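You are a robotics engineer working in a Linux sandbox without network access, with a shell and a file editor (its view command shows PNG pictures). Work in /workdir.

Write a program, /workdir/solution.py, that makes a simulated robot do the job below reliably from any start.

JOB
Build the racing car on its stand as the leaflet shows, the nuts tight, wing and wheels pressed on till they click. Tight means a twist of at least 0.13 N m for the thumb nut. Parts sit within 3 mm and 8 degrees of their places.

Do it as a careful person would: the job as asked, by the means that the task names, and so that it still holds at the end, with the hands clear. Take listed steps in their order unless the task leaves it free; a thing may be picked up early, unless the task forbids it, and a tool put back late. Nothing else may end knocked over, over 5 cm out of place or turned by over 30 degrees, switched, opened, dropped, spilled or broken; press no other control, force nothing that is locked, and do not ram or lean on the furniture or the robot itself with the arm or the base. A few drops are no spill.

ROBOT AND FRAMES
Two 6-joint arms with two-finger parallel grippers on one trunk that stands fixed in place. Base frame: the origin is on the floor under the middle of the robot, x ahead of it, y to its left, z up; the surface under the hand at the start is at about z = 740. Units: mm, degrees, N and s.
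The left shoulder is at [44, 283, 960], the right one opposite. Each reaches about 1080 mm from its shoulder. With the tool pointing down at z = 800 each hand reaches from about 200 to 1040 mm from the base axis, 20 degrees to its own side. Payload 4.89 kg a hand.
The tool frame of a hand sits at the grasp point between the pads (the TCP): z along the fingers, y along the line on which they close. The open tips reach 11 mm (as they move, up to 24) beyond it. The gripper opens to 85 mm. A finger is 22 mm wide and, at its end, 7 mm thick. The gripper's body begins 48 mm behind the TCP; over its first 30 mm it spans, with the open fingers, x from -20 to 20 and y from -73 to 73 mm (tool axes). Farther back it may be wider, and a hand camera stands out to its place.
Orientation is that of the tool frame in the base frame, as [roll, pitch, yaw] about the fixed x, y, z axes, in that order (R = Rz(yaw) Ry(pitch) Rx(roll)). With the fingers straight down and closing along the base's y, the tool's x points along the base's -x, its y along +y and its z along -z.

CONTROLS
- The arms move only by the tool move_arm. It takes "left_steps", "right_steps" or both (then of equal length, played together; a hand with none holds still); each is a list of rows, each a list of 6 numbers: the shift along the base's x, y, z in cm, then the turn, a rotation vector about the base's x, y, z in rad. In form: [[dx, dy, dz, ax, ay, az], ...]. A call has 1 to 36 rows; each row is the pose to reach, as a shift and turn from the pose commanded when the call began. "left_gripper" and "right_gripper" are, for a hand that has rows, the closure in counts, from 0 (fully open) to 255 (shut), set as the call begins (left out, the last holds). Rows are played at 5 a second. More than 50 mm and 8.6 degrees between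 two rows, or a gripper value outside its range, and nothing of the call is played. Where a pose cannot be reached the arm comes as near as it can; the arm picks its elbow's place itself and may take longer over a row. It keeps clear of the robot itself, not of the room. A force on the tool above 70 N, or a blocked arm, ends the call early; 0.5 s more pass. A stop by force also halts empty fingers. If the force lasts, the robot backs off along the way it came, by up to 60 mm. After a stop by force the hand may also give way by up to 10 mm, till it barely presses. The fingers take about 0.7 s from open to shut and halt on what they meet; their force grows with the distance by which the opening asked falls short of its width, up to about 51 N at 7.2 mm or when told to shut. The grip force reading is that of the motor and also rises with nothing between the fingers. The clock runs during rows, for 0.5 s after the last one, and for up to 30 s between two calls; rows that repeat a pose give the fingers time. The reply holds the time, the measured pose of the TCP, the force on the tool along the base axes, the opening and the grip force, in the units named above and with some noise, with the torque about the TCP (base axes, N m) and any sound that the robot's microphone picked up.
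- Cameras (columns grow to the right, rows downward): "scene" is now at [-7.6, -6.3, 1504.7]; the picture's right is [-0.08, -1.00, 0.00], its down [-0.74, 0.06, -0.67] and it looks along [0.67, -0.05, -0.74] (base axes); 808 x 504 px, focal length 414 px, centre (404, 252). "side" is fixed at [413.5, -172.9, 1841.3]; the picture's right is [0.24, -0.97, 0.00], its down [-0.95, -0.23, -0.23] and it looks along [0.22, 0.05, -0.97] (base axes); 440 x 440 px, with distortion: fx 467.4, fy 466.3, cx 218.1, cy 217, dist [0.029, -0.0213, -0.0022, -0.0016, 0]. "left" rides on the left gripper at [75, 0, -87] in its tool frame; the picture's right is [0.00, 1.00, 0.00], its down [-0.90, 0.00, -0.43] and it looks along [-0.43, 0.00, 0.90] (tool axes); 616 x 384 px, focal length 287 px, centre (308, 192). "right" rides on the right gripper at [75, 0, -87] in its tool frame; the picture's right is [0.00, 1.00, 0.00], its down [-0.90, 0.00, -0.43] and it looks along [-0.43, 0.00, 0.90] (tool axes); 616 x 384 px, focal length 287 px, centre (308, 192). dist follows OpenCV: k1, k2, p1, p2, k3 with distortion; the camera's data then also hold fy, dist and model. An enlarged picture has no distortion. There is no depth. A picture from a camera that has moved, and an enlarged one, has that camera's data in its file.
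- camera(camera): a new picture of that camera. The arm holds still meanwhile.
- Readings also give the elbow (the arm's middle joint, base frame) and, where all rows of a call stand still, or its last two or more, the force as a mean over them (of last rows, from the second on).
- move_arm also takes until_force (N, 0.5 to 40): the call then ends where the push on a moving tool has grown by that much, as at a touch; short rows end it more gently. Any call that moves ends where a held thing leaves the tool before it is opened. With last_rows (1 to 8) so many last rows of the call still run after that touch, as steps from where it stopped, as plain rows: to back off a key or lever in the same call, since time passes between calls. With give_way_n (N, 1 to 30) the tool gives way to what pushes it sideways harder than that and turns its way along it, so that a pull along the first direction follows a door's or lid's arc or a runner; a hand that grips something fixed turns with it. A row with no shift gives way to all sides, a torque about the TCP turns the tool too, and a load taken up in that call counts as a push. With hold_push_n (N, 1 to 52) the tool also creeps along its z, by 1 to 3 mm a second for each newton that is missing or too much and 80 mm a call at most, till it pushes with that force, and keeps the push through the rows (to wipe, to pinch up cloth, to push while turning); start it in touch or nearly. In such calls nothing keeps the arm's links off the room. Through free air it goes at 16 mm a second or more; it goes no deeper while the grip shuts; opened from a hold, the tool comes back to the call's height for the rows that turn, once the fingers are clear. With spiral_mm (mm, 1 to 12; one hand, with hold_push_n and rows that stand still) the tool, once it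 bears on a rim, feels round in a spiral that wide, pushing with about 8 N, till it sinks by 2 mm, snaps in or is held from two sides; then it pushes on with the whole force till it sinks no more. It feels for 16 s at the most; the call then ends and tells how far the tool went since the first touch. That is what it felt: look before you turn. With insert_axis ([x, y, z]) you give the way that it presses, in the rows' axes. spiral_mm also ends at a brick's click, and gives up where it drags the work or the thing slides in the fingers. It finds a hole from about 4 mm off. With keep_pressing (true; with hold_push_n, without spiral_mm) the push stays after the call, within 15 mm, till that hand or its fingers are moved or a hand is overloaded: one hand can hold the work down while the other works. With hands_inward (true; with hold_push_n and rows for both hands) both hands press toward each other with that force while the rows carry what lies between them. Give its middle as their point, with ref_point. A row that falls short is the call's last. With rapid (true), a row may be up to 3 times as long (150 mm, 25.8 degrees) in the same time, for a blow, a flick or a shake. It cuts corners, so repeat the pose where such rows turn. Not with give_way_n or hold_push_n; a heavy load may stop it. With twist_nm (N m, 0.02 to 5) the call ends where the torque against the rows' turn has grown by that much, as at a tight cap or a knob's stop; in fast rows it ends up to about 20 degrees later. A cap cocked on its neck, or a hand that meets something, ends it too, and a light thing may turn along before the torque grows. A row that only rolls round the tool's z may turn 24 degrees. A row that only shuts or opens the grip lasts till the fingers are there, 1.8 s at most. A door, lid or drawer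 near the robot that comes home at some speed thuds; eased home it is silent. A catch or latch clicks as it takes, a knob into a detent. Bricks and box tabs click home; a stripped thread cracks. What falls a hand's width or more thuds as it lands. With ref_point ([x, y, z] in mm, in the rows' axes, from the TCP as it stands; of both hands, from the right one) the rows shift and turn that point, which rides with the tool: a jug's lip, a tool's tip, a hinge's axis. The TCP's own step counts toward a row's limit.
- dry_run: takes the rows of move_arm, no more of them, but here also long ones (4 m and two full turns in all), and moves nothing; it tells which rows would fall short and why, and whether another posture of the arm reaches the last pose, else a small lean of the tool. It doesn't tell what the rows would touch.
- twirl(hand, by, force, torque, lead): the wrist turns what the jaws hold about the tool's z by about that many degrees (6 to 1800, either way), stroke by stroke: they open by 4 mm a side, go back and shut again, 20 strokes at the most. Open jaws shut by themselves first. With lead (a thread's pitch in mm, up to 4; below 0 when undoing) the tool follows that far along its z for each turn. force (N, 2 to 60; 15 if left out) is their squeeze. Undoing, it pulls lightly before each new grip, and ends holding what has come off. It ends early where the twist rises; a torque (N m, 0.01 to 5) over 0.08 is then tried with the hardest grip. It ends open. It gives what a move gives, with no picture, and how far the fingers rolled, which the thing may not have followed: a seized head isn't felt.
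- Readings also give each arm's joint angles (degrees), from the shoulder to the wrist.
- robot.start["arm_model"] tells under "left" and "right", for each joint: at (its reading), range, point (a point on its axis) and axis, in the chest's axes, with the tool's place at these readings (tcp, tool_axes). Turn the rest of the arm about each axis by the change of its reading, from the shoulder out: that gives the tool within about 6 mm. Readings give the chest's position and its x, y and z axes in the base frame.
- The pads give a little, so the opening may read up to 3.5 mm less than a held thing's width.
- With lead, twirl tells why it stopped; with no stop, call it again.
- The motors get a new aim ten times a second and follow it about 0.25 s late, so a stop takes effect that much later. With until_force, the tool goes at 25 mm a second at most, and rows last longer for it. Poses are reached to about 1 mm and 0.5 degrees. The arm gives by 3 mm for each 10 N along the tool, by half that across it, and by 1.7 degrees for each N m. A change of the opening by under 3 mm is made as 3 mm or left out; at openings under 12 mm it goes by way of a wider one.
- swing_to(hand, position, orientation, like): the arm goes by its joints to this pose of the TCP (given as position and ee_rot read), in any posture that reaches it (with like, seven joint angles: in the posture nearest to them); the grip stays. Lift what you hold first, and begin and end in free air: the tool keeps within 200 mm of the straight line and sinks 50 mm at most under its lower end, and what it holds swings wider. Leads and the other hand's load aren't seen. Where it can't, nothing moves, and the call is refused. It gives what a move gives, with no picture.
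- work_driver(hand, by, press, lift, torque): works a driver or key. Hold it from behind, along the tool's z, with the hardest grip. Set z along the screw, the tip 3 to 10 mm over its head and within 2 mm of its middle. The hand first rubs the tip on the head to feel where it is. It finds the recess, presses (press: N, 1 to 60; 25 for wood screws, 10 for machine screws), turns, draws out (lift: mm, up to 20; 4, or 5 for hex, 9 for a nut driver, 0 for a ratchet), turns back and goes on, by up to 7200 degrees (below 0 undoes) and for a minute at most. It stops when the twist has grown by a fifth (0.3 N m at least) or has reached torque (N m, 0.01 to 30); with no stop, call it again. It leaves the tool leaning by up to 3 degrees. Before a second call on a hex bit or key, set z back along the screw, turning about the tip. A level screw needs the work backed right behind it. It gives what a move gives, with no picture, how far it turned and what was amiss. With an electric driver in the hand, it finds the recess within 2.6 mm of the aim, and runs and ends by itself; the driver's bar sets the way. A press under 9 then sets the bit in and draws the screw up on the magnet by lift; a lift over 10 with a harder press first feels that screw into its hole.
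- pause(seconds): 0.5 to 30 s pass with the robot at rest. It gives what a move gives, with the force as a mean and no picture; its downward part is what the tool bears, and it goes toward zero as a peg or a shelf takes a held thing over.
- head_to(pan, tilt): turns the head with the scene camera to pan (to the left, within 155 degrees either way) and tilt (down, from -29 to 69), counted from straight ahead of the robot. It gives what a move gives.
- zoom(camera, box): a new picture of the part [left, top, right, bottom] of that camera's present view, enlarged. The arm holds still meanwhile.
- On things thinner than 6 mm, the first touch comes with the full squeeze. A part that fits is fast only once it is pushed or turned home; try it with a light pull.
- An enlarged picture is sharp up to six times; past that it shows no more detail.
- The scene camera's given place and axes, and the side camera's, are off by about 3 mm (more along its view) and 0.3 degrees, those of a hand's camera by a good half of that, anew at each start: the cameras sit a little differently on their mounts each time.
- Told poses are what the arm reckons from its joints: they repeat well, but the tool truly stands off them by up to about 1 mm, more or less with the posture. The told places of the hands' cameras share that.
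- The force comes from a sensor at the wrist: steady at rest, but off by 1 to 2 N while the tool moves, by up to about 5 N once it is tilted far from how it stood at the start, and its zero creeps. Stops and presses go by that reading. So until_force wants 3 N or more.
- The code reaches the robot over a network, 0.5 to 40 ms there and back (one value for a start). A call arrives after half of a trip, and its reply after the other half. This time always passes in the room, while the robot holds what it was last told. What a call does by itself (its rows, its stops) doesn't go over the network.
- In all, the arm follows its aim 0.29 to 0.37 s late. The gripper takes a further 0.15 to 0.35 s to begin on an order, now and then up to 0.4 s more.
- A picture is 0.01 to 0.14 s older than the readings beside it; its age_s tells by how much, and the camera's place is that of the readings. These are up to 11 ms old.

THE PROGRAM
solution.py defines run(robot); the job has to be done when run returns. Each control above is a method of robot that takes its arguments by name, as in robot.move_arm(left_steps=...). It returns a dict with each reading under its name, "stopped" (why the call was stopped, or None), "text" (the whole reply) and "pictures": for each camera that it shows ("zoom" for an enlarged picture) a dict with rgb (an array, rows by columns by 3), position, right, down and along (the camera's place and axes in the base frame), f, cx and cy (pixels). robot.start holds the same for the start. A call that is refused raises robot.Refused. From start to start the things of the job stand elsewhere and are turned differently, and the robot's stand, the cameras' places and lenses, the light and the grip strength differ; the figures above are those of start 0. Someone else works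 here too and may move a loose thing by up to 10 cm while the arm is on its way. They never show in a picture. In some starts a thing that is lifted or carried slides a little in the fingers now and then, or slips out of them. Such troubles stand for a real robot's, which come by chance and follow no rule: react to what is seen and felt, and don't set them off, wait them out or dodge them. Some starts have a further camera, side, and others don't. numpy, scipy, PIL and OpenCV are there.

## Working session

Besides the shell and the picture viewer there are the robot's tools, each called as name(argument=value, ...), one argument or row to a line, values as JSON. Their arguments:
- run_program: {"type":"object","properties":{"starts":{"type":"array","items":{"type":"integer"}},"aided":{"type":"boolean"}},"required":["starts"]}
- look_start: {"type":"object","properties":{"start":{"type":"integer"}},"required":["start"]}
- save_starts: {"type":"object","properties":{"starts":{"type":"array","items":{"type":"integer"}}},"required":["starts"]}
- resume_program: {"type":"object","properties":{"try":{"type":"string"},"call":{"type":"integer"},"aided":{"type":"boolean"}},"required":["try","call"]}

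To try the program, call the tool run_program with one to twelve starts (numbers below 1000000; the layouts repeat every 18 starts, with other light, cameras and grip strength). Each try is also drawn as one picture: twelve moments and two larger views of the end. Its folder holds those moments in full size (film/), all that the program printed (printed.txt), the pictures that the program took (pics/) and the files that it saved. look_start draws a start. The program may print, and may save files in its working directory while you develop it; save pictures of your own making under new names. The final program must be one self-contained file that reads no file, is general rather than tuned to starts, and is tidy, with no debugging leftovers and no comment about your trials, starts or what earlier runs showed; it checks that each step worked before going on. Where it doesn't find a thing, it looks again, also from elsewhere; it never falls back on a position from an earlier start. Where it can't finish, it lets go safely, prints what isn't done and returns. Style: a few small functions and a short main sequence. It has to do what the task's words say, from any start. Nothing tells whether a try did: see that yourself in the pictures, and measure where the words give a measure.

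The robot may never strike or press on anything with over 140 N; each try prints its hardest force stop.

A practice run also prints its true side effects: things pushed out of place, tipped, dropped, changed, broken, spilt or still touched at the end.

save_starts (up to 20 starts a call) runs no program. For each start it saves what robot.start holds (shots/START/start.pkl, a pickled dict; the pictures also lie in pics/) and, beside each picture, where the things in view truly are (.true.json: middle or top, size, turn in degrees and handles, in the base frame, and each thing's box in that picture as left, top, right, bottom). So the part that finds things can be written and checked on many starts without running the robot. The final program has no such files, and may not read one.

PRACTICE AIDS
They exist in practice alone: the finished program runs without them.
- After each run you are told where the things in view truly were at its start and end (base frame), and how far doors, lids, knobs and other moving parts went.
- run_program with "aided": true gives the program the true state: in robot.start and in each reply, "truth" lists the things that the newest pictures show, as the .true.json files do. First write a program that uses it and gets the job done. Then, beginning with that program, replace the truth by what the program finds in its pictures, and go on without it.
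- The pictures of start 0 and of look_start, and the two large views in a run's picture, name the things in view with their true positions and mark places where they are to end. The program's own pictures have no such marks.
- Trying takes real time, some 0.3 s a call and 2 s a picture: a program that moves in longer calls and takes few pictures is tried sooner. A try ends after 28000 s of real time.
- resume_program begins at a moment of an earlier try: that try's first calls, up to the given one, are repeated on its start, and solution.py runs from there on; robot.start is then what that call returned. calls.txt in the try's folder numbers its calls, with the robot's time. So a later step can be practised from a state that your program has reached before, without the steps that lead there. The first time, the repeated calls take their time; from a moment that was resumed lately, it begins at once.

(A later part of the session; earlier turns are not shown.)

```bash
cd /workdir && cat src/h_steps.py
```

```text
# ---------------------------------------------------------------- taking and putting

def lies_as_known(bench, hand, thing):
    """Takes a last look before a grasp and corrects the thing's pose; False if it has moved or gone."""
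    kind = thing.kind
    view, = hand.look(around(thing.middle, kind.model.reach + 15))
    view = view.behind(bench.blockers(thing))
    if len(view.visible(kind.model, thing.pose)) < 0.4 * len(view.behind([]).visible(kind.model, thing.pose)):
        return True
    score, pose = verdict(view, kind.model, kind.colour, thing.pose)
    distance, angle = apart(pose, thing.pose)
    if score < 0.94 * kind.plain or distance > 3.5 or angle > 6:
        return False
    thing.pose = pose
    return True


def pick(bench, thing, grasp):
    """Takes a thing and draws it clear."""
    hand, planned = grasp.hand, thing.pose
    bench.handled.add(thing.kind)
    travel(bench, hand, grasp.way_out, grasp.width + 8)
    thing.sure = lies_as_known(bench, hand, thing)
    if not thing.sure:
        raise Trouble(f"the {thing.kind.name} is no longer where it was")
    motion = thing.pose @ inverse(planned)
    hand.way_out, hand.width = motion @ grasp.way_out, grasp.width
    hand.move(hand.way_out)
    blocked = hand.feel(motion @ grasp.tool, 6, 4)
    if not blocked:
        hand.grip(0)
    if blocked or not hand.holds():
        thing.sure = False
        hand.grip(grasp.width + 8)
        raise Trouble(f"the fingers missed the {thing.kind.name}")
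    bench.fixtures += thing.holder()
    bench.loose = [other for other in bench.loose if other is not thing]
    hand.load, hand.hold = thing, grasp.hold @ shift(*(inverse(motion @ grasp.tool) @ hand.pose)[:3, 3] * (1, 0, 1))
    hand.draw_back()


def let_go(bench, hand):
    """Opens the fingers a little and draws them back."""
    hand.load.pose, opening = hand.carried().pose, max(hand.opening, hand.width + 4)
    leave = way_out(hand, hand.aim, opening, bench.obstacles(hand))
    hand.load, hand.way_out = None, shift(z=55) @ hand.aim if leave is None else leave
    hand.grip(opening)
    hand.draw_back()


def put_down(bench, hand, goal):
    """Stands the hand's load on the table."""
    thing = hand.load
    travel(bench, hand, shift(z=30) @ goal @ hand.hold)
    sight_load(hand, hand.look(None))
    hand.way_out = hand.aim
    hand.move(shift(z=5) @ goal @ hand.hold)
    hand.feel(shift(z=-1.5) @ goal @ hand.hold, 3, 1)
    bench.leave(thing)
    let_go(bench, hand)
    thing.pose = goal


def plan_move(bench, thing):
    """A grasp that takes a thing to a free spot on the table, the right way up or nearer to that; or None."""
    kind = thing.kind
    rests = sorted((rest for rest, _ in kind.rests[bool(kind.holder):]), key=kind.tumbled)
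    better = [rest for rest in rests if kind.tumbled(rest) < kind.tumbled(thing.pose) - 30]
    ways = [way for rest in better for way in (rest, *kind.leaning(rest))]
    same = max(rests, key=lambda rest: max((rest @ twin)[2, :3] @ thing.pose[2, :3] for twin in kind.twins))
    goals = chain(free_spots(bench, kind, ways, 16) if ways else [], free_spots(bench, kind, [same], 32))
    return plan_grasp(bench, thing, goals, [hand for hand in bench.hands if not hand.load])


def set_aside(bench, thing):
    """Moves a thing to a free spot; returns False if it cannot be got at."""
    for hand in bench.hands:
        park(bench, hand)
    grasp = plan_move(bench, thing)
    if grasp:
        pick(bench, thing, grasp)
        put_down(bench, grasp.hand, grasp.goal)
    return bool(grasp)


def fetch(bench, kind, seat):
    """Takes a part in a grip with which it can go into its seat; returns the hand and the seat, turned to suit."""
    hands = [hand for hand in bench.hands if not hand.load and (kind is not wheel or hand.sign * seat[1, 3] > 0)]
    for _ in range(4):
        inspect(bench)
        if not any(thing.kind is kind for thing in bench.loose):
            search(bench, kind)
        things = sorted((thing for thing in bench.loose if thing.kind is kind),
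                        key=lambda thing: thing.middle[1] * hands[0].sign * -1)
        for thing in things:
            if grasp := plan_grasp(bench, thing, [bench.place(kind, seat)], hands, seated=True):
                pick(bench, thing, grasp)
                return grasp.hand, inverse(bench.car.pose) @ grasp.goal
        neighbours = [other for other in bench.loose if other not in things and not other.holder()
                      and collide(other.kind.model, other.pose, kind.model, things[0].pose, 45)]
        if not any(set_aside(bench, thing) for thing in (*things, *neighbours)):
            break
    raise Trouble(f"the {kind.name} cannot be got at")


def off_seat(bench, hand, seat):
    """How far the hand's load stands out of its seat, and its offset to the side."""
    kind = hand.load.kind
    offset = (inverse(bench.place(kind, seat)) @ hand.carried().pose)[:3, 3]
    return -offset @ kind.inward, offset - offset @ kind.inward * np.array(kind.inward)


def insert(bench, hand, seat):
    """Leads the hand's load into its seat. Where it meets the rim, it feels round the spot at which it got deepest."""
    kind = hand.load.kind
    way, across = bench.place(kind, seat)[:3, :3] @ kind.inward, np.linalg.svd([kind.inward])[2][1:].T
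    travel(bench, hand, outward(kind, bench.place(kind, seat), kind.travel + 12) @ hand.hold)
    hand.way_out = hand.aim
    centre, least, misses = np.zeros(3), kind.travel, 0
    for _ in range(30):
        sight_car(bench, hand, None, around(hand.carried().middle, kind.model.reach + 12))
        if bench.strapped() and bench.misplaced(25, 2.5):
            raise Trouble("the car stands askew")
        hand.idle_force = hand.force
        aside = centre + 0.35 * np.sqrt(misses) * across @ (np.cos(2.4 * misses), np.sin(2.4 * misses))
        hand.bring(outward(kind, bench.place(kind, seat), kind.travel + 2.5) @ shift(*aside))
        hand.feel(shift(*way * (off_seat(bench, hand, seat)[0] - kind.short + 0.3)) @ hand.aim, kind.push, 1)
        left, aside = off_seat(bench, hand, seat)
        if left < kind.short + 2:
            return
        centre, least, misses = (aside, left, 0) if left < least - 0.4 else (centre, least, misses + 1)
        hand.move(shift(*way * (left - kind.travel - 8)) @ hand.aim, 4)
    raise Trouble(f"the {kind.name} does not go in")


# ---------------------------------------------------------------- fastening

def screw_down(bench, hand, seat):
    """Turns the nut that the hand holds down its stud; returns whether it got tight."""
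    upright, rolled = shift(z=1.5) @ bench.car.pose @ seat @ hand.hold, 0
    for _ in range(9):
        reply = bench.robot.twirl(hand=hand.side, by=720, force=15, torque=0.22, lead=0.7)
        hand.read(reply)
        hand.aim, rolled = hand.pose, rolled + reply["fingers rolled"]
        if reply["stopped"] and "twist" not in reply["stopped"]:
            break
        if reply["stopped"] and rolled > 1400:
            return True
        play(bench.robot, {hand: [upright] * 2})
    return False


def brace(bench, helper, kind, seat):
    """Sets a hand's shut fingers against the car where they take up a push on this seat; returns the way they push.

    For the wing that is the front gearbox; for a wheel, the other end of its axle or the wheel on that.
    """
    side = helper.sign
    if kind is wing:
        way, spot = -UP, shift(-97, 0, 67.4) @ turn("x", -22 * side) @ DOWN @ shift(0, -7.5 * side, -tip(0))
    else:
        way, reach = -side * bench.car.pose[:3, 1], 80.7 if bench.occupied(shift(y=-2 * seat[1, 3]) @ seat) else 71.3
        spot = shift(seat[0, 3], side * reach, 56) @ turn("zx", (-90 * side, -15 * side))
        spot = spot @ DOWN @ shift(11, 0, 5 - tip(0))
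    near = shift(*-6 * way) @ bench.car.pose @ spot
    travel(bench, helper, shift(z=50) @ near, 0)
    helper.way_out = helper.aim
    if helper.feel(near, 5, 4):
        raise Trouble(f"the {helper.side} hand met something beside the car")
    helper.look()
    helper.idle_force = helper.force
    helper.feel(shift(*5.5 * way) @ near, 3, 1)
    return way


def push_with(bench, ways, force):
    """Moves both hands by as much as their arms give, so that each pushes along its way with this force alone."""
    paths = {}
    for hand, way in ways.items():
        lacking, along = force * way + hand.force - hand.idle_force, hand.aim[:3, 2]
        step = 0.15 * (lacking + along * (along @ lacking))
        paths[hand] = [shift(*step - way * max(step @ way - 2, 0)) @ hand.aim] * 3
    play(bench.robot, paths)


def press_home(bench, hand, seat):
    """Presses the hand's load on till it clicks, while the other hand pushes as hard to keep the car in its place."""
    kind, helper = hand.load.kind, bench.other(hand)
    ways = {hand: (bench.car.pose @ seat)[:3, :3] @ kind.inward, helper: brace(bench, helper, kind, seat)}
    helper.clicked, starts = False, {each: each.pose for each in ways}
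    for force in (4, 4, 5, *range(6, 58, 3)):
        push_with(bench, ways, force)
        strayed = any(apart(each.pose, starts[each])[0] > 9 for each in ways)
        if helper.clicked or strayed:
            break
    home = helper.clicked or not strayed and off_seat(bench, hand, seat)[0] < 2
    for share in (1, 0.5, *[0] * 8):
        push_with(bench, ways, share * force * (not strayed))
        if all(np.linalg.norm(each.force - each.idle_force) < 2.2 for each in ways):
            break
    helper.move(shift(*-5 * ways[helper]) @ helper.aim, 3)
    if not home:
        raise Trouble(f"the {kind.name} does not click home")


def sits(bench, kind, seat, hand=None):
    """Whether a part is seen in its seat, from where the hand is or else from the best viewpoint."""
    thing, first_look = Thing(kind, bench.car.pose @ seat), hand is not None
    if not first_look:
        hand, tool = viewpoint(bench, thing)
        travel(bench, hand, tool, WIDEST)
    view = sight_car(bench, hand, None, around(thing.middle, kind.model.reach + 15))[1]
    view = view.behind(shape for shape in bench.blockers() if shape[0] is not kind.model)
    score, pose = verdict(view, kind.model, kind.colour, bench.car.pose @ seat, (0.5, 0.5, 3, 3, 3, 2))
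    distance, angle = apart(pose, bench.car.pose @ seat)
    good = score > (0.4 if first_look else 0.3) and distance < 3 and angle < 6
    return good or first_look and sits(bench, kind, seat)


def fit(bench, kind, seat):
    """Does one step of the leaflet, as far as it is still to do, and checks it."""
    hand, tight = None, True
    if not bench.occupied(seat):
        if bench.strapped() and bench.misplaced(12, 1.6):
            straighten(bench)
        hand, seat = fetch(bench, kind, seat)
        insert(bench, hand, seat)
        if kind.snaps:
            press_home(bench, hand, seat)
        if kind is nut:
            tight = screw_down(bench, hand, seat)
        bench.fitted.append((kind, seat))
        let_go(bench, hand)
        bench.other(hand).draw_back()
    if not sits(bench, *bench.fitted[-1], hand):
        bench.fitted.pop()
        raise Trouble(f"the {kind.name} does not sit in its place")
    if not tight:
        raise Hopeless("the thumb nut does not get tight")


def straighten(bench):
    """Sets the car back by its strap's rib to where it stood, if the work has shifted it."""
    hand, hold = bench.hands[1], shift(-14, 24, 71 + tip(11.6)) @ DOWN
    for _ in range(5):
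        travel(bench, hand, shift(z=60) @ bench.car.pose @ hold, 22)
        sight_car(bench, hand, None)
        if not bench.misplaced(1.2, 1.2):
            return
        hand.way_out = hand.aim
        if not hand.feel(bench.car.pose @ hold, 5, 4):
            hand.grip(0)
            lift = shift(z=4 * bench.misplaced(np.inf, 1.2))
            hand.move(lift @ hand.aim, 1)
            hand.move(lift @ bench.stand @ hold, 1)
            hand.move(bench.stand @ hold, 1)
            bench.car.pose, hand.way_out = bench.stand, shift(z=60) @ hand.aim
            hand.grip(22)
        hand.draw_back()
    raise Trouble("the car does not sit straight on its stand")


def recover(bench):
    """After a mishap, brings both hands clear and empty."""
    for hand in bench.hands:
        if hand.load and not hand.holds():
            hand.load.pose = shift(*(hand.carried().middle - hand.load.middle)[:2]) @ hand.load.pose
            bench.leave(hand.load)
            hand.load = None
        elif hand.load:
            bench.tried.append((hand.load.kind, hand))
    for hand in sorted(bench.hands, key=lambda hand: hand.load is not None):
        hand.draw_back()
        if hand.load:
            kind = hand.load.kind
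            spots = free_spots(bench, kind, [rest for rest, _ in kind.rests[bool(kind.holder):]], 16)
            goals = (arrival(hand, kind, hand.hold, hand.width, spot, bench.obstacles(hand), False) for spot in spots)
            goal = next((goal for goal in goals if goal is not None), None)
            if goal is None:
                raise Trouble(f"there is no room to put the {kind.name} down")
            put_down(bench, hand, goal)


def persist(bench, job, *details):
    """Does a job, and after a mishap tidies up and begins it again."""
    for attempt in range(8):
        try:
            if attempt:
                recover(bench)
            return job(bench, *details)
        except (Trouble, bench.robot.Refused) as trouble:
            reason = str(trouble)
            print(f"Setback: {reason}.")
    raise Hopeless(reason)


def crowding(bench):
    """The loose things under the car's place or right beside it."""
    return [thing for thing in bench.loose
            if collide(thing.kind.model, thing.pose, CHASSIS, shift(z=-40) @ bench.stand, 20)]


def clear_stand(bench):
    """Finds all parts, and lifts the chassis off if some lie so far under it that no hand gets at them."""
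    inspect(bench)
    if bench.car.holder():
        complete = any(take_stock(bench, views) for views in chain([head_views(bench)], islice(sweep(bench), 4)))
        for hand in bench.hands:
            park(bench, hand)
        if complete and all(plan_move(bench, thing) for thing in crowding(bench)):
            return
        if not set_aside(bench, bench.car):
            raise Trouble("the chassis cannot be lifted")
    take_stock(bench, head_views(bench))
    while any(set_aside(bench, thing) for thing in crowding(bench)):
        inspect(bench)


def seat_chassis(bench):
    """Puts the chassis on its stand, unless it is there."""
    inspect(bench)
    if not bench.misplaced(5, 1.5):
        return
    grasp = plan_grasp(bench, bench.car, [bench.stand], bench.hands, seated=True)
    if not grasp:
        raise Trouble("the chassis cannot be got at")
    pick(bench, bench.car, grasp)
    insert(bench, grasp.hand, np.eye(4))
    let_go(bench, grasp.hand)
    sight_car(bench, grasp.hand, None)


def stand_back(bench):
    recover(bench)
    for hand in bench.hands:
        park(bench, hand)


def run(robot):
    bench, steps = Bench(robot), list(STEPS)
    try:
        persist(bench, find_car)
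        persist(bench, clear_stand)
        persist(bench, seat_chassis)
        while steps:
            persist(bench, fit, *steps[0])
            steps.pop(0)
        persist(bench, straighten)
        print("The car is built.")
    except Hopeless as reason:
        print(f"Stopped because {reason}. Not done: {', '.join(kind.name for kind, _ in steps) or 'centring the car'}.")
    with suppress(Hopeless):
        persist(bench, stand_back)
```

```bash
cd /workdir && cat src/a_geometry.py src/b_models.py src/e_parts.py
```

```text
"""Builds the racing car on its stand, step by step as its leaflet shows.

Poses are 4x4 matrices; units are mm, degrees and N. Every thing is modelled as a few convex solids. The same
models serve to find things by colour, to measure their poses by their edges, and to keep the hands clear of them.
"""
from contextlib import suppress
from dataclasses import dataclass
from functools import cache, cached_property
from itertools import chain, islice, product

import cv2
import numpy as np
from scipy.spatial.transform import Rotation


# ---------------------------------------------------------------- poses and solids

def shift(x=0.0, y=0.0, z=0.0):
    pose = np.eye(4)
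    pose[:3, 3] = x, y, z
    return pose


def turn(axes, angles):
    pose = np.eye(4)
    pose[:3, :3] = Rotation.from_euler(axes, angles, degrees=True).as_matrix()
    return pose


def nudge(step):
    """The pose of a shift and a rotation vector (rad)."""
    pose = shift(*step[:3])
    pose[:3, :3] = Rotation.from_rotvec(step[3:]).as_matrix()
    return pose


def inverse(pose):
    return np.linalg.inv(pose)


def apply(pose, points):
    return np.asarray(points, float) @ pose[:3, :3].T + pose[:3, 3]


def heading(pose):
    return np.degrees(np.arctan2(pose[1, 0], pose[0, 0]))


def gap(a, b):
    """The shift and the rotation vector that lead from pose a to pose b."""
    return b[:3, 3] - a[:3, 3], Rotation.from_matrix(b[:3, :3] @ a[:3, :3].T).as_rotvec()


def apart(a, b):
    """The distance and the angle between two poses."""
    move, spin = gap(a, b)
    return np.linalg.norm(move), np.degrees(np.linalg.norm(spin))


def unit(vectors):
    return vectors / np.maximum(np.linalg.norm(vectors, axis=-1, keepdims=True), 1e-9)


class Solid:
    """A convex outline swept along an axis. With low == high it is a mark on a face that looks along `facing`."""

    def __init__(self, outline, low, high, axis="z", colour=None, edges=True, facing=1):
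        outline = np.array(outline, float)
        self.outline = outline[cv2.convexHull(outline.astype(np.float32), returnPoints=False).ravel()]
        self.low, self.high = sorted((low, high))
        self.roll, self.colour, self.edges, self.facing = ("xyz".index(axis) + 1) % 3, colour, edges, facing
        sides = np.roll(self.outline, -1, 0) - self.outline
        self.lengths = np.linalg.norm(sides, axis=1)
        self.along = self.place(unit(sides), 0)
        self.outward = self.place(unit(sides[:, ::-1] * [1, -1]), 0)
        self.up = self.place(np.zeros((1, 2)), 1)[0]
        self.corners = np.vstack([self.place(self.outline, self.low), self.place(self.outline, self.high)])
        self.least, self.most = self.corners.min(0), self.corners.max(0)

    def place(self, flat, height):
        return np.roll(np.c_[flat, np.broadcast_to(height, len(flat))], self.roll, axis=1)

    def beyond(self, other, eye):
        """Whether it lies on a side of another solid that is turned away from the eye."""
        return ((self.least > other.most - 0.01) & (eye < self.least)
                | (self.most < other.least + 0.01) & (eye > self.most)).any()

    def planes(self):
        normals = np.vstack([self.outward, self.up, -self.up])
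        return np.c_[normals, (normals @ self.corners.T).max(1)]

    def edge_samples(self, spacing):
        """Rows of a point, the edge's direction, the normals of both faces, and whether the edge is sharp."""
        rows, flat = [], self.low == self.high
        ends = np.cumsum(self.lengths)
        count = max(int(ends[-1] / spacing), 12)
        for run in (np.arange(count) + 0.5) * ends[-1] / count:
            i = np.searchsorted(ends, run)
            foot = self.corners[i] + self.along[i] * (run - ends[i] + self.lengths[i])
            if flat:
                rows.append([*foot, *self.along[i], *self.up * self.facing, *self.up * self.facing, 1])
            else:
                rows.append([*foot, *self.along[i], *self.outward[i], *-self.up, 1])
                rows.append([*foot + self.up * (self.high - self.low), *self.along[i], *self.outward[i], *self.up, 1])
        for i, rise in product(range(len(ends)), np.arange(spacing / 2, self.high - self.low, spacing)):
            a, b = self.outward[i - 1], self.outward[i]
            rows.append([*self.corners[i] + self.up * rise, *self.up, *a, *b, a @ b < 0.75])
        return rows


def rounded(u0, u1, v0, v1, radius, steps=4):
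    arc = np.linspace(0, np.pi / 2, steps + 1)
    middles = ((u1 - radius, v1 - radius), (u0 + radius, v1 - radius), (u0 + radius, v0 + radius),
               (u1 - radius, v0 + radius))
    points = [(u + radius * np.cos(a + k * np.pi / 2), v + radius * np.sin(a + k * np.pi / 2))
              for k, (u, v) in enumerate(middles) for a in arc]
    return np.unique(np.round(points, 3), axis=0)


def box(x0, x1, y0, y1, z0, z1, colour=None, radius=0.0, **options):
    return Solid(rounded(*sorted((x0, x1)), *sorted((y0, y1)), radius), z0, z1, "z", colour, **options)


def rod(axis, u, v, radius, low, high, colour=None, **options):
    """A cylinder; u and v are the two coordinates that follow its axis in the order x, y, z."""
    outline = rounded(u - radius, u + radius, v - radius, v + radius, radius, 4 if radius < 6 else 7)
    return Solid(outline, low, high, axis, colour, **options)


class Model:
    """The shape of a thing in its own frame; its main body comes first."""

    def __init__(self, *solids, spacing=1.5):
        self.solids, self.spacing = solids, spacing
        self.bodies = [s for s in solids if s.high > s.low]
        planes = [s.planes() for s in self.bodies]
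        self.planes = np.vstack(planes).astype(np.float32)
        self.first = np.cumsum([0] + [len(p) for p in planes[:-1]])
        self.corners = np.vstack([s.corners for s in self.bodies])
        self.low, self.high = self.corners.min(0), self.corners.max(0)
        self.middle, self.reach = (self.low + self.high) / 2, np.linalg.norm(self.high - self.low) / 2

    @cached_property
    def edges(self):
        return np.array([row for s in self.solids if s.edges for row in s.edge_samples(self.spacing)])

    @cached_property
    def points(self):
        return np.vstack([self.corners[::2], [row[:3] for s in self.bodies for row in s.edge_samples(7)]])

    def distance(self, points):
        """How far points lie outside the model at least; below zero inside."""
        heights = points.astype(np.float32) @ self.planes[:, :3].T - self.planes[:, 3]
        return np.maximum.reduceat(heights, self.first, axis=1).min(1)

    def hides(self, eye, points):
        """Which points lie behind the model as seen from the eye."""
        rays = (points - eye).astype(np.float32)
        slope = rays @ self.planes[:, :3].T + np.float32(1e-6)
        cross = (self.planes[:, 3] - 0.05 - self.planes[:, :3] @ eye).astype(np.float32) / slope
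        enter = np.maximum.reduceat(np.where(slope < 0, cross, 0), self.first, axis=1)
        leave = np.minimum.reduceat(np.where(slope > 0, cross, 1), self.first, axis=1)
        return ((np.minimum(leave, 1) - enter) * np.linalg.norm(rays, axis=1)[:, None] > 0.3).any(1)


def collide(one, pose_one, other, pose_other, margin):
    """Whether two models come nearer to each other than the margin."""
    if np.linalg.norm(apply(pose_one, one.middle) - apply(pose_other, other.middle)) > one.reach + other.reach + margin:
        return False
    relative = inverse(pose_other) @ pose_one
    for source, target, pose in ((one, other, relative), (other, one, inverse(relative))):
        points = apply(pose, source.points)
        points = points[((points > target.low - margin) & (points < target.high + margin)).all(1)]
        if len(points) and target.distance(points).min() < margin:
            return True
    return False


# ---------------------------------------------------------------- the kit

BOTH = (-1, 1)


def pocket(x, y, half_x, half_y, top):
    """A walled recess on the deck for a part of this half length and half width."""
    a, b = half_x + 0.45, half_y + 0.45
    rims = [box(x - a - w, x + a + w, y - b - w, y + b + w, z, z) for w, z in
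            ((3.1, top), (3.1, 43), (0, 43), (0, top - 1.15))]
    ends = [box(x + s * (a + 0.1), x + s * (a + 3), y - b - 3, y + b + 3, 43, top - 1.15, edges=False) for s in BOTH]
    sides = [box(x - a, x + a, y + s * (b + 0.1), y + s * (b + 3), 43, top - 1.15, edges=False) for s in BOTH]
    return rims + ends + sides


def axle_unit(s):
    """Gearbox, tower, hubs, shock absorbers and axles at the front (-1) or the rear (1)."""
    solids = [box(s * 88.3, s * 111.4, -17.6, 17.6, 43, 67.4, "dark", 2),
              box(s * 91.1, s * 108.8, -49.8, 49.8, 43, 47.1, "dark", 1),
              box(s * 111.8, s * 114.3, -30.8, 30.8, 63.5, 87.4, "dark"),
              box(s * 97, s * 103, -47, 47, 53, 65, edges=False)]
    for t in BOTH:
        solids += [box(s * 93, s * 106.9, t * 46.5, t * 55.4, 44.1, 66.6, "dark", 2),
                   box(s * 108, s * 111, t * 31, t * 52, 62, 67.4, edges=False),
                   rod("y", 55.9, s * 100, 3, t * 55.4, t * 70.5), rod("z", s * 100.1, t * 11, 1.65, 67.7, 67.7)]
    return solids


# The chassis's frame lies on the table under the middle of the stand, with x towards the car's rear.
STUDS = ((-73, 24), (45, 24))
CHASSIS = Model(
    box(-87.8, 87.8, -45.6, 45.6, 40, 43, "dark", 3), box(-136.7, -87.8, -22.8, 22.8, 40, 43, "dark", 2),
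    box(87.8, 114, -22.8, 22.8, 40, 43, edges=False), box(114.2, 129.8, -29, 29, 86.5, 89.8, "dark", 1),
    *pocket(-14, 24, 48, 17, 49.8), *pocket(-56, -25, 17, 8, 49.8), *pocket(-12, -25, 15, 11, 49.8),
    *pocket(28, -25, 15, 13, 49.8), *pocket(70, 0, 13, 22, 55.8), *axle_unit(-1), *axle_unit(1),
    rod("z", 69, -37, 6.45, 43, 58.6), *[rod("z", x, y, 4.1, 43, 64.9) for x, y in STUDS],
    *[rod("z", x, y, 1.95, 64.9, 76) for x, y in STUDS], *[rod("z", 124, s * 22, 2.75, 89.8, 100) for s in BOTH],
    *[rod("z", -128, s * 15, 2.75, 43, 66) for s in BOTH], spacing=2.5)
STAND = Model(box(-60.4, 60.4, -48, 48, 0, 8), box(-47, 47, -36, 36, 8, 40), box(-35, 35, -54.5, 54.5, 28, 42.5))
LEAFLET = Model(Solid([(0, 180), (265, 325), (265, 327), (0, 374)], -210, 210, "y", "white"), spacing=8)
RACK = Model(box(-38, 38, -24, 42, -36, -22))
BLOCK = Model(rod("z", 0, 0, 27, -8, 2), rod("z", 0, 0, 9, 2, 14))

# A part's frame has the chassis's axes once the part is in place.
CONTROLLER = Model(box(-14.95, 14.95, -12.9, 12.9, 0, 14, "dark", 1.5),
                   *[box(-13.65, 13.65, k * 3.84 - 0.9, k * 3.84 + 0.9, 14, 22.75, "red") for k in range(-3, 4)])
RECEIVER = Model(box(-14.85, 14.85, -10.85, 10.85, 0, 18.45, "yellow", 1.5),
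                 box(8.5, 13.6, -8.55, 8.55, 18.75, 18.75, "dark"), box(-12, 5.1, -8.55, 8.55, 18.5, 18.5, "white"))
SERVO = Model(box(-16.95, 16.95, -7.9, 7.9, 0, 27.5, "purple", 1.5), rod("z", -8, 0, 5.3, 27.5, 31, "dark"),
              box(-22.9, -2.9, -3.1, 3.1, 31, 33.3, "white", 2.8))
MOTOR = Model(rod("y", 13, 0, 13.05, -13.8, 13.8, "green"), rod("y", 13, 0, 4.2, -22, 22),
              *[rod("y", 13, 0, 12.9, s * 13.8, s * 20.65, "metal") for s in BOTH])
BATTERY = Model(box(-47.8, 47.8, -16.85, 16.85, 0, 21.9, "white", 2),
                *[box(s * 7.4, s * 36.6, -16.95, 16.95, 1.5, 22, "blue") for s in BOTH])
STRAP = Model(box(-66, 66, -8, 8, 0, 3.2, "orange", 3), box(-21.8, 21.8, -5.8, 5.8, 3.2, 14.5, "orange", 1.5),
              *[rod("z", s * 59, 0, 2.55, 3.2, 3.2) for s in BOTH])
NUT = Model(rod("z", 0, 0, 9.45, 2.9, 12.9, "yellow"), rod("z", 0, 0, 6, 0, 2.9, edges=False),
            rod("z", 0, 0, 2.2, 12.95, 12.95, "dark"), spacing=1.0)
AERIAL = Model(rod("z", 0, 0, 3, 0, 16), rod("z", 0, 0, 4.9, 16, 34, "dark"),
               rod("z", 0, 0, 1.9, 34, 112, "pink"), rod("z", 0, 0, 2.5, 112, 120, "dark"))
WING = Model(box(-17, 15, -52, 52, 0, 4, "white"), box(-14.8, 14.7, -4.85, 4.85, 4, 16, "white", 1),
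             Solid([(0, 15), (4, 15), (12, 27.6), (9, 27.6)], -52, 52, "y", "white"),
             *[Solid([(0, -17), (7.2, -17), (20.1, 6.1), (20.1, 29), (0, 29)], s * 52, s * 55, "y", "red")
               for s in BOTH], *[rod("z", 0, s * 22, 3.1, 4, 4) for s in BOTH])
BUMPER = Model(box(-10, 10, -46, 46, 0, 16.35, "grey", 9), *[rod("z", 0, s * 15, 3.2, 16.4, 16.4) for s in BOTH])
WHEEL = Model(rod("y", 0, 0, 27.7, -10.3, 10.3, "dark"), rod("y", 0, 0, 25.9, -11.9, 11.9, "dark"),
              rod("y", 0, 0, 18.9, -11.95, -11.95, "yellow", facing=-1), rod("y", 0, 0, 18.9, 11.95, 11.95, "dark"))


# ---------------------------------------------------------------- the gripper

WIDEST = 85.2
CAMERA = shift(75, 0, -87) @ turn("zy", (90, -25.5))
# The camera's case, the plug and the wrist, with room to spare.
BULK = Model(box(40, 102, -24, 24, -125, -76), box(-58, -30, -21, 21, -127, -77), rod("z", 0, 0, 44, -305, -96))


def tip(opening):
    """How far the finger tips reach beyond the tool's origin."""
    return np.sqrt(57.5 ** 2 - (opening / 2 - 5.5) ** 2) - 33


@cache
def gripper(opening):
    inner, end, shut = opening / 2, tip(opening), 1 - opening / WIDEST
    knuckle = (70 - 8 * shut ** 2, -92 + 25 * shut)
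    solids = [Solid([(-20, -48), (20, -48), (43, -80), (43, -100), (-43, -100), (-43, -80)], -20, 20, "x"),
              rod("z", 0, 0, 38, -205, -98), box(-54, -30, -17, 17, -123, -81), box(30, 70, -6, 6, -127, -100)]
    for s in BOTH:
        links = [(inner, end - 38), (inner + 13, end - 37), (inner + 31, end - 44), (knuckle[0] + 1, knuckle[1] + 4),
                 (knuckle[0] - 5, knuckle[1] - 5), (14, -86), (8, -80)]
        solids += [box(-11, 11, s * inner, s * (inner + 7.5), end - 37.5, end),
                   box(-7.5, 7.5, s * (inner + 7), s * (inner + 13.5), end - 40, end - 6),
                   Solid([(s * y, z) for y, z in links], -17, 17, "x")]
    return Model(*solids)


def pads(opening):
    """The edges of both finger tips that the hand's camera sees."""
    inner, end = opening / 2, tip(opening)
    face = [(end - 37.5, -11), (end - 37.5, 11), *rounded(end - 20, end, -11, 11, 3.6)]
    return Model(*[Solid(face, s * inner, s * (inner + 1.45), "y") for s in BOTH],
                 *[Solid(rounded(*sorted((s * (inner + 1.45), s * (inner + 6.65))), end - 37.45, end - 3.6, 0), 11, 11, "x")
                   for s in BOTH], spacing=0.7)


# ---------------------------------------------------------------- the parts and their places

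ONE_WAY = [np.eye(4)]
TWO_WAYS = [np.eye(4), turn("z", 180)]
UP = np.array([0.0, 0.0, 1.0])


SIDES, ENDS, BACK = (("x", 90), ("x", -90)), (("y", 90), ("y", -90)), (("x", 180),)


def any_way(axis):
    return [turn(axis, angle) for angle in range(0, 360, 15)]


@dataclass(eq=False)
class Kind:
    """A sort of part."""
    name: str
    model: Model
    colour: str             # the colour by which it is spotted
    twins: list             # turns that make no difference to it
    grips: list             # points to grip, each with the axis along which the fingers close and the width there
    tumbles: tuple          # turns from its usual way to lie to the other ones
    travel: float           # how far it slides into its place
    short: float = 0.0      # how much of that is left to do once it has been led in
    push: float = 3.0       # the force with which it is led in; more would tip the car or twist it in the fingers
    snaps: bool = False     # whether it is pressed home from there before it is let go
    inward: tuple = (0, 0, -1)
    plain: float = 0.5      # the score from which it counts as plainly seen
    count: int = 1
    holder: Model = None    # what it stands in until it is taken

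    def on_table(self, turned):
        return shift(z=-apply(turned, self.model.corners)[:, 2].min()) @ turned

    @cached_property
    def rests(self):
        """Its ways to lie, the usual one first, each as a pose over the table and the yaw after which it repeats."""
        poses = [shift(z=-(self.holder or self.model).low[2]), *(self.on_table(turn(*way)) for way in self.tumbles)]
        return [(pose, 360 // sum((pose @ twin)[2, :3] @ pose[2, :3] > 0.99 for twin in self.twins)) for pose in poses]

    def tumbled(self, pose):
        """By how many degrees a pose is off the usual way to lie."""
        return min(np.degrees(np.arccos(np.clip((pose @ twin)[2, 2], -1, 1))) for twin in self.twins)

    def leaning(self, rest):
        """Poses on an edge, just over the table, from which it falls into a rest."""
        corners, middle = apply(rest, self.model.corners), apply(rest, self.model.middle)
        foot = corners[corners[:, 2] < 1] - middle
        for angle, yaw in product((30, 45, 60), range(0, 360, 90)):
            leant = turn("zy", (yaw, angle))
            if apply(leant, foot)[:, 0].max() > 0.2 * np.linalg.norm(apply(leant, foot)[:, ::2], axis=1).max():
                yield shift(z=4) @ self.on_table(leant @ rest)

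    @cached_property
    def holds(self):
        """The ways to hold it: the tool's pose in its frame, the width there, and how poor a hold that is."""
        holds = []
        for rank, (point, axis, width) in enumerate(self.grips):
            for lean, roll, aside, depth in product(range(0, 360, 15), (0, 180), (0, -7, 7), (9, 6, 3.5, 1, -1.5)):
                facing = turn("x", 90 * (axis == "z")) @ turn("zyz", (roll, 180 + lean, 90 * (axis == "x")))
                hold = shift(*point) @ facing @ shift(aside, 0, depth - tip(width))
                covers = depth + (6 - abs(aside) / 2) * abs(np.sin(np.radians(2 * lean))) >= 3.5
                if covers and not collide(self.model, np.eye(4), gripper(round(width + 4)), hold, 1.2):
                    holds.append((hold, width, 2 * (9 - depth) + 2 * abs(aside) + rank))
        return holds


@dataclass(eq=False)
class Thing:
    """A part with its pose. It is `sure` once a hand has seen it there from near by."""
    kind: Kind
    pose: np.ndarray
    sure: bool = False

    @property
    def middle(self):
        return apply(self.pose, self.kind.model.middle)

    def holder(self):
        stands = self.kind.holder and abs(self.pose[2, 3] + self.kind.holder.low[2] - TABLE) < 2.5
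        return [(self.kind.holder, self.pose)] if stands else []


chassis = Kind("chassis", CHASSIS, "dark", ONE_WAY, [((-12, -3.5, 48), "y", 20.1)], (("x", 0),), 3,
               plain=0.35, holder=STAND)
controller = Kind("controller", CONTROLLER, "red", TWO_WAYS, [((0, 0, 13), "y", 25.8), ((0, 0, 13), "x", 29.9)],
                  (SIDES[0], ENDS[0], *BACK), 7, push=5.5)
receiver = Kind("receiver", RECEIVER, "yellow", ONE_WAY, [((0, 0, 12.5), "y", 21.7), ((0, 0, 12.5), "x", 29.7)],
                SIDES + ENDS + BACK, 7, push=5.5)
servo = Kind("servo", SERVO, "purple", ONE_WAY,
             [((0, 0, 19), "y", 15.8), ((0, 0, 16), "x", 33.9), ((0, 0, 8), "x", 33.9)],
             (*SIDES, ("y", 90), ("y", -79)), 7, push=5)
motor = Kind("motor", MOTOR, "green", TWO_WAYS,
             [((0, 0, 21.5), "y", 44), *[((0, y, 13), "x", 26.1) for y in (0, -8, 8)]], SIDES[:1], 11.5)
battery = Kind("battery", BATTERY, "blue", TWO_WAYS,
               [*[((x, 0, 15), "y", 33.8) for x in (0, -28, 28)], ((0, 10, 11), "z", 22)], (SIDES[0], ENDS[0]), 7,
               push=5.5)
strap = Kind("strap", STRAP, "orange", TWO_WAYS,
             [*[((x, 0, 11.5), "y", 11.6) for x in (0, -12, 12)], ((0, 0, 1.6), "y", 16), ((0, 3, 7.25), "z", 14.5)],
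             (("x", 101), *BACK), 11, push=4.5)
nut = Kind("thumb nut", NUT, "yellow", any_way("z"), [((0, 0, 7), "y", 18.9)], (SIDES[0], *BACK), 8,
           short=3.7, push=4, count=2)
aerial = Kind("aerial", AERIAL, "pink", any_way("z"), [((0, 0, 104), "y", 4.4), ((0, 0, 27), "y", 9.8)],
              (("x", 91.5),), 16, plain=0.35, holder=BLOCK)
wing = Kind("wing", WING, "white", ONE_WAY, [((0, 0, 12.5), "y", 9.7)], SIDES + ENDS[:1] + BACK, 10.2,
            short=2, snaps=True)
bumper = Kind("bumper", BUMPER, "grey", TWO_WAYS,
              [*[((0, y, 13), "x", 20) for y in (0, -36.5, 36.5)], ((4, 0, 8.2), "z", 16.4)], ENDS[:1], 23, short=16.5)
wheel = Kind("wheel", WHEEL, "dark", any_way("y"), [((0, 0, 0), "x", 55.4)], (("x", 0), *SIDES), 15,
             short=4, push=5, snaps=True, inward=(0, 1, 0), count=4, holder=RACK)
# The easiest to tell come first, so that what they cover is not taken for one of the others.
KINDS = (wheel, battery, strap, wing, servo, motor, controller, aerial, receiver, nut, bumper)

# The leaflet's steps, with the seats in the chassis's frame.
STEPS = [(controller, shift(28, -25, 43)), (receiver, shift(-12, -25, 43)), (servo, shift(-56, -25, 43)),
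         (motor, shift(70, 0, 44.5)), (battery, shift(-14, 24, 43)), (strap, shift(-14, 24, 65)),
         *[(nut, shift(x, y, 68.2)) for x, y in STUDS],
         (aerial, shift(69, -37, 43)), (wing, shift(124, 0, 89.8)), (bumper, shift(-128, 0, 43)),
         *[(wheel, shift(x, s * 67.4, 56) @ turn("z", 90 + s * 90)) for x in (100, -100) for s in BOTH]]
```

```bash
cd /workdir && cat src/d_motion.py src/f_bench.py
```

```text
# ---------------------------------------------------------------- the arms

DOWN = turn("y", 180)


class Trouble(Exception):
    """A step did not go as planned."""


class Hopeless(Exception):
    """The job cannot be finished."""


def posture(sign, tool):
    """The centres of the wrist's housings and its roll angle at a pose of the tool, or None out of reach."""
    shoulder, wrist = np.array([60, 420 * sign, 960]), apply(tool, (0, 0, -242))
    way = wrist - shoulder
    if np.hypot(*way[:2]) < 220:
        return None
    swing = np.arctan2(way[1], way[0]) + sign * np.arcsin(134 / np.hypot(*way[:2]))
    across = np.array([-np.sin(swing), np.cos(swing), 0])
    x, y, z = tool[:3, 2]
    link = np.array([-z * across[1], z * across[0], x * across[1] - y * across[0]])
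    housing = wrist - 100 * unit(link)
    forearm = housing + 134 * sign * across
    roll = np.degrees(np.arctan2(link @ tool[:3, 1], -link @ tool[:3, 0]))
    if np.linalg.norm(link) < 0.45 or abs(roll) > 171 or not 230 < np.linalg.norm(forearm - shoulder) < 800:
        return None
    return np.array([wrist, housing, forearm]), roll


def straight(sign, start, goal, step):
    """Poses on the line to the goal, with the wrist rolling the way that its range allows; None out of reach."""
    relative = Rotation.from_matrix(start[:3, :3].T @ goal[:3, :3])
    quat = relative.as_quat(canonical=True)
    twist = 2 * np.arctan2(quat[2], quat[3])
    swing = (relative * Rotation.from_rotvec((0, 0, -twist))).as_rotvec()
    move = goal[:3, 3] - start[:3, 3]
    for roll in (twist, twist - np.copysign(2 * np.pi, twist)):
        count = int(max(np.linalg.norm(move) / step, np.hypot(np.linalg.norm(swing), roll) / 0.14)) + 1
        poses = [shift(*move * k) @ start @ nudge([0, 0, 0, *swing * k]) @ nudge([0, 0, 0, 0, 0, roll * k])
                 for k in np.arange(1, count + 1) / count]
        postures = [posture(sign, pose) for pose in poses]
        before = posture(sign, start)
        if all(postures) and np.abs(np.diff([p[1] for p in [before or postures[0], *postures]])).max() < 90:
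            return poses
    return None


def play(robot, paths, opening=None, **options):
    """Moves hands through poses that lie a row apart; returns the last reply."""
    for first in range(0, max(map(len, paths.values())), 36):
        for hand, poses in paths.items():
            steps = [gap(hand.aim, pose) for pose in poses[first:first + 36]]
            options[hand.side + "_steps"] = [np.r_[move / 10, spin].tolist() for move, spin in steps]
            if opening is not None:
                options[hand.side + "_gripper"] = int(round(255 * np.clip(1 - opening / WIDEST, 0, 1)))
        reply = robot.move_arm(**options)
        for hand, poses in paths.items():
            hand.aim = poses[first:first + 36][-1]
            hand.read(reply)
        if reply["stopped"]:
            break
    return reply


class Hand:
    """One arm with its gripper and camera.

    `aim` is the commanded pose of the tool and `pose` the measured one. While it has a `load`, `hold` is the tool's
    pose in the frame of that thing. From among things, `way_out` is the free pose to draw back to.
    """

    def __init__(self, robot, side):
        self.robot, self.side, self.sign = robot, side, 1 if side == "left" else -1
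        self.camera, self.mount = Camera(robot, side), CAMERA
        self.load = self.hold = self.width = self.way_out = self.idle_force = None
        self.clicked = False
        self.read(robot.start)
        self.aim = self.pose

    def read(self, reply):
        self.pose = shift(*reply[self.side + "_position"]) @ turn("xyz", reply[self.side + "_ee_rot"])
        self.opening = reply[self.side + "_opening"]
        self.force = np.array(reply.get(self.side + "_mean force", reply[self.side + "_contact_force"]))
        self.clicked |= any(sound in str(reply.get("heard")) for sound in ("snap", "click"))
        if reply.get("stopped"):
            self.aim = self.pose

    def holds(self):
        return self.width - min(7, self.width / 2) < self.opening < self.width + 3

    def check_load(self, reply):
        if self.load and ("left the tool" in (reply["stopped"] or "") or not self.holds()):
            raise Trouble(f"the {self.load.kind.name} slipped out of the fingers")

    def follow(self, poses, opening=None):
        """Moves through poses in free air, and corrects the last one if need be."""
        for _ in range(2):
            reply = play(self.robot, {self: poses + poses[-1:]}, opening)
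            self.check_load(reply)
            distance, angle = apart(self.pose, poses[-1])
            if reply["stopped"] or distance > 3 and np.linalg.norm(self.force) > 9:
                raise Trouble(f"the {self.side} arm met something")
            if distance < 3 and angle < 2:
                return
            self.aim = self.pose
            poses = self.line(poses[-1], 10)
        raise Trouble(f"the {self.side} arm did not arrive")

    def line(self, goal, step):
        poses = straight(self.sign, self.aim, goal, step)
        if poses is None:
            raise Trouble(f"the {self.side} arm cannot reach that far")
        return poses

    def move(self, goal, step=20):
        self.follow(self.line(goal, step))

    def feel(self, goal, force, step):
        """Moves gently to the goal; returns whether it touched something on the way."""
        start, way = self.aim, unit(gap(self.aim, goal)[0])
        reply = play(self.robot, {self: self.line(goal, step)}, until_force=force)
        self.check_load(reply)
        if "on the row's line" in (reply["stopped"] or ""):
            self.aim = shift(*way * (way @ gap(start, self.pose)[0])) @ start
        return bool(reply["stopped"])

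    def bring(self, goal):
        """Moves the load to a pose near by, and works off what the joints' friction leaves undone."""
        self.move(goal @ self.hold, 5)
        for _ in range(3):
            miss = gap(self.carried().pose, goal)[0]
            if np.linalg.norm(miss) < 0.3:
                return
            self.move(shift(*miss) @ self.aim)

    def grip(self, opening):
        play(self.robot, {self: [self.aim] * 5}, opening)

    def draw_back(self):
        if self.way_out is not None:
            self.move(self.way_out)
            self.way_out = None

    def look(self, *frames):
        """Lets the arm settle and takes a view for each frame of points, a whole picture for None."""
        self.read(self.robot.pause(seconds=0.5))
        if max(apart(self.aim, self.pose)) > 1.2:
            self.aim = self.pose
        return [self.camera.snap(self.pose @ self.mount, points) for points in frames]

    def calibrate(self):
        """Finds how the camera sits on its mount from where it sees the finger tips."""
        sights = []
        for opening in (12, 40, 85):
            self.grip(opening)
            view, = self.look(apply(self.pose, np.vstack([pads(85).corners, pads(12).corners])))
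            sights.append((view, pads(self.opening), self.pose, False))
        self.mount = self.mount @ align(sights, self.pose, (0,) * 6, (2, 2, 3, 0.12, 0.15, 0.15))[1]

    def carried(self):
        return Thing(self.load.kind, self.pose @ inverse(self.hold))

    def shapes(self):
        carried = [(self.load.kind.model, self.carried().pose)] if self.load else []
        return [(gripper(round(self.opening)), self.pose), *carried]


# ---------------------------------------------------------------- the bench and the ways over it

class Bench:
    """All that is known of the work place."""

    def __init__(self, robot):
        self.robot, self.head = robot, Camera(robot, "scene")
        self.hands = Hand(robot, "left"), Hand(robot, "right")
        self.eye = None                     # the pose of the head's camera
        self.car = self.stand = None        # the chassis, and its pose when it is in its place
        self.fixtures = []                  # models and poses of what stays where it is
        self.loose, self.refuted = [], []   # parts on the table; sightings that were wrong
        self.fitted = []                    # kinds and seats of the parts on the car
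        self.handled = set()                # the kinds of which a part may have tumbled
        self.tried = []                     # kinds and hands of the attempts that have gone wrong

    def other(self, hand):
        return self.hands[hand is self.hands[0]]

    def place(self, kind, seat):
        return (self.stand if kind is chassis else self.car.pose) @ seat

    def leave(self, thing):
        """Notes that a thing has left a hand; it has to be looked at again before it is taken."""
        thing.sure = False
        if thing is not self.car:
            self.loose.append(thing)

    def misplaced(self, slack, angle):
        """Whether the car has slid along its stand by more than the slack, or has left its bed between the cheeks."""
        along, *across = (inverse(self.stand) @ self.car.pose)[:3, 3]
        return abs(along) > slack or np.linalg.norm(across) > 2 or apart(self.stand, self.car.pose)[1] > angle

    def strapped(self):
        """Whether the car can be lifted by its strap."""
        return [kind for kind, _ in self.fitted].count(nut) == nut.count

    def occupied(self, seat):
        return any(apart(seat, taken)[0] < 1 for _, taken in self.fitted)

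    def shapes(self, without=None):
        """The models and poses of everything but the hands, what they hold, and one thing."""
        held = [without, *(hand.load for hand in self.hands)]
        things = [thing for thing in (self.car, *self.loose) if thing and thing not in held]
        return (self.fixtures + [(thing.kind.model, thing.pose) for thing in things]
                + [shape for thing in self.loose for shape in thing.holder()]
                + [(kind.model, self.car.pose @ seat) for kind, seat in self.fitted])

    def blockers(self, without=None):
        """What may hide a thing from a camera."""
        shapes = [shape for shape in self.shapes(without) if shape[0] not in (RACK, BLOCK)]
        return shapes + [shape for hand in self.hands for shape in hand.shapes()]

    def obstacles(self, hand, without=None):
        """What a hand must keep clear of. The other hand counts if it is at work; otherwise it makes room."""
        other = self.other(hand)
        busy = other.load or other.way_out is not None
        return self.shapes(without) + ([*other.shapes(), (BULK, other.pose)] if busy else [])

    def missing(self, kind):
        known = [thing.kind for thing in (*self.loose, *(hand.load for hand in self.hands)) if thing]
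        return kind.count - (known + [fitted for fitted, _ in self.fitted]).count(kind)


def free(hand, tool, opening, obstacles, margin, carried=None):
    """Whether a hand can be at a pose; `carried` is the model of its load and the tool's pose in that model's frame."""
    joints = posture(hand.sign, tool)
    moving = [(gripper(round(opening)), tool), (BULK, tool)]
    if joints is None or joints[0][:, 2].min() < TABLE + 75:
        return False
    if min(apply(pose, model.corners)[:, 2].min() for model, pose in moving) < TABLE + 1.5:
        return False
    if carried:
        moving.append((carried[0], tool @ inverse(carried[1])))
    for model, pose in obstacles:
        if any(collide(*shape, model, pose, margin) for shape in moving):
            return False
        if model.reach > 55 and model.distance(apply(inverse(pose), joints[0])).min() < 62:
            return False
    return True


def free_line(hand, start, goal, opening, obstacles, margin, carried=None):
    poses = straight(hand.sign, start, goal, 10 + 2 * margin)
    return poses is not None and all(free(hand, pose, opening, obstacles, margin, carried) for pose in poses)


def strain(hand, tool):
    """How awkward a pose is for an arm; upright, near and with the wrist in mid range is easiest."""
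    joints = posture(hand.sign, tool) if tool[2, 2] < -0.45 else None
    if joints is None:
        return np.inf
    stretch = np.linalg.norm(joints[0][2] - (60, 420 * hand.sign, 960))
    return np.degrees(np.arccos(min(-tool[2, 2], 1))) + 0.03 * abs(joints[1]) + 0.03 * stretch


def route(bench, hand, goal, opening):
    """Poses that lead up, across and down to the goal, clear of everything."""
    carried = (hand.load.kind.model, hand.hold) if hand.load else None
    obstacles, width = bench.obstacles(hand), hand.opening if hand.load else opening

    def raised(tool, height):
        shapes = [(gripper(0), tool), (BULK, tool), *([(carried[0], tool @ inverse(carried[1]))] if carried else [])]
        return shift(z=max(0, TABLE + height - min(apply(pose, model.corners)[:, 2].min() for model, pose in shapes))) @ tool

    beside = [shift(x, y * hand.sign) @ goal for x, y in ((-20, 150), (-20, -150), (-200, 0))]
    detours = [], *([pose] for pose in beside), [shift(520, 150 * hand.sign, TABLE + 330) @ DOWN]
    for detour, height in product(detours, (70, 105, 140, 180, 230, 300)):
        corners = [hand.aim, *(raised(pose, height) for pose in (hand.aim, *detour, goal)), goal]
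        legs = list(zip(corners, corners[1:], [1, *[12] * (len(detour) + 1), 1]))
        legs = [leg for leg in legs if max(apart(*leg[:2])) > 0.01]
        if all(free_line(hand, start, end, width, obstacles, margin, carried) for start, end, margin in legs):
            return [pose for start, end, _ in legs for pose in straight(hand.sign, start, end, 45) + [end]] or [goal]
    raise Trouble(f"the {hand.side} arm finds no free way")


def park(bench, hand):
    """Takes an idle hand out of the other's way and out of the head's view."""
    home = shift(400, 520 * hand.sign, TABLE + 360) @ DOWN
    if not hand.load and hand.way_out is None and apart(hand.aim, home)[0] > 20:
        hand.follow(route(bench, hand, home, hand.opening))


def travel(bench, hand, goal, opening=None):
    park(bench, bench.other(hand))
    hand.draw_back()
    hand.follow(route(bench, hand, goal, max(hand.opening, opening or 0)), opening)


@dataclass
class Grasp:
    """A way to take a thing and to put it down again."""
    hand: Hand
    hold: np.ndarray        # the tool's pose in the thing's frame
    width: float
    tool: np.ndarray        # the tool's pose as it grips
    way_out: np.ndarray     # its pose before and after that
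    goal: np.ndarray        # the thing's pose at the end


def way_out(hand, tool, opening, obstacles, carried=None):
    """A free pose that lies a straight move away from a pose among things, or None."""
    level = unit(tool[:3, 2] * (-1, -1, 0))
    for way in (UP, -tool[:3, 2], level + 0.12 * UP)[:1 if tool[2, 2] < -0.99 else 3]:
        goal = shift(*55 * way) @ tool
        if free_line(hand, tool, goal, opening, obstacles, 1.5, carried):
            return goal
    return None


def outward(kind, pose, distance):
    """The pose of a part that stands this far out of its place."""
    return pose @ shift(*-distance * np.array(kind.inward))


def arrival(hand, kind, hold, width, goal, obstacles, seated):
    """The goal, turned as suits the arm, if a part so held can be brought there and let go; otherwise None."""
    for pose in sorted((goal @ twin for twin in kind.twins), key=lambda pose: strain(hand, pose @ hold)):
        end, hover = pose @ hold, shift(z=30) @ pose @ hold
        if strain(hand, end) == np.inf or seated and kind is nut and np.abs(hold[:2, 2:]).max() > 0.01:
            break
        if seated:
            end = outward(kind, pose, 0 if kind.snaps else kind.short) @ hold
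            hover = outward(kind, pose, kind.travel + 12) @ hold
        if (free(hand, end, width + 4, obstacles, 1.5) and way_out(hand, end, width + 4, obstacles) is not None
                and free_line(hand, hover, shift(z=30) @ hover, width, obstacles, 1.5, (kind.model, hold))):
            return pose
    return None


def plan_grasp(bench, thing, goals, hands, seated=False):
    """The easiest grasp with which a thing gets to the first of the goals that can be had, or None."""
    kind, options = thing.kind, []
    for hand, (index, (hold, _, poorness)), twin in product(hands, enumerate(kind.holds), kind.twins):
        tool = thing.pose @ twin @ hold
        options.append((poorness + strain(hand, tool) + 25 * bench.tried.count((kind, hand)), hand, index, tool))
    options = sorted((option for option in options if option[0] < np.inf), key=lambda option: option[0])
    obstacles = {hand: bench.obstacles(hand, thing) for hand in hands}

    @cache
    def exit_pose(rank):
        _, hand, index, tool = options[rank]
        hold, width, _ = kind.holds[index]
        # A thing that stands in a holder touches it and still lifts off freely.
        others = [shape for shape in obstacles[hand] if shape[0] is not kind.holder]
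        if free(hand, tool, width + 8, obstacles[hand], 2) and free(hand, tool, width, [], 0):
            return way_out(hand, tool, width + 8, others, (kind.model, hold))
        return None

    for wish in goals:
        best, least, endings = None, np.inf, {}
        for rank, (cost, hand, index, tool) in enumerate(options):
            hold, width, _ = kind.holds[index]
            if cost + 20 >= least or not seated and exit_pose(rank) is None:
                continue
            if (hand, index) not in endings:
                endings[hand, index] = arrival(hand, kind, hold, width, wish, obstacles[hand], seated)
            goal = endings[hand, index]
            if goal is not None and cost + strain(hand, goal @ hold) < least and exit_pose(rank) is not None:
                best, least = Grasp(hand, hold, width, tool, exit_pose(rank), goal), cost + strain(hand, goal @ hold)
        if best:
            return best
    return None


def viewpoint(bench, thing):
    """The hand and the pose of its tool from which a thing shows best."""
    model, options = thing.kind.model, []
    points, shapes = apply(thing.pose, model.points[::len(model.points) // 40 + 1]), bench.shapes(thing)
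    hands = [hand for hand in bench.hands if not hand.load and hand.way_out is None]
    for yaw, lean in product(range(0, 360, 30), (10, -5, -20, -35)):
        tool = turn("yz", (lean, yaw)) @ DOWN
        eye = thing.middle - (tool @ CAMERA)[:3, 2] * (190 + model.reach)
        tool = shift(*eye - (tool @ CAMERA)[:3, 3]) @ tool
        hidden = np.any([shape.hides(apply(inverse(pose), eye), apply(inverse(pose), points)) for shape, pose in shapes
                         if shape not in (RACK, BLOCK)], axis=0)
        # Only a slanting look at one of a wheel's faces tells which way round it stands.
        edge_on = max(0, 0.45 - abs((tool @ CAMERA)[:3, 2] @ thing.pose[:3, 1])) if thing.kind is wheel else 0
        options += [(strain(hand, tool) + 150 * (hidden.mean() + edge_on) + 0.05 * apart(hand.aim, tool)[1], hand, tool)
                    for hand in hands]
    for cost, hand, tool in sorted(options, key=lambda option: option[0]):
        if cost < np.inf and free_line(hand, tool, shift(z=40) @ tool, WIDEST, bench.obstacles(hand), 15):
            return hand, tool
    raise Trouble(f"no hand can get a look at the {thing.kind.name}")
```

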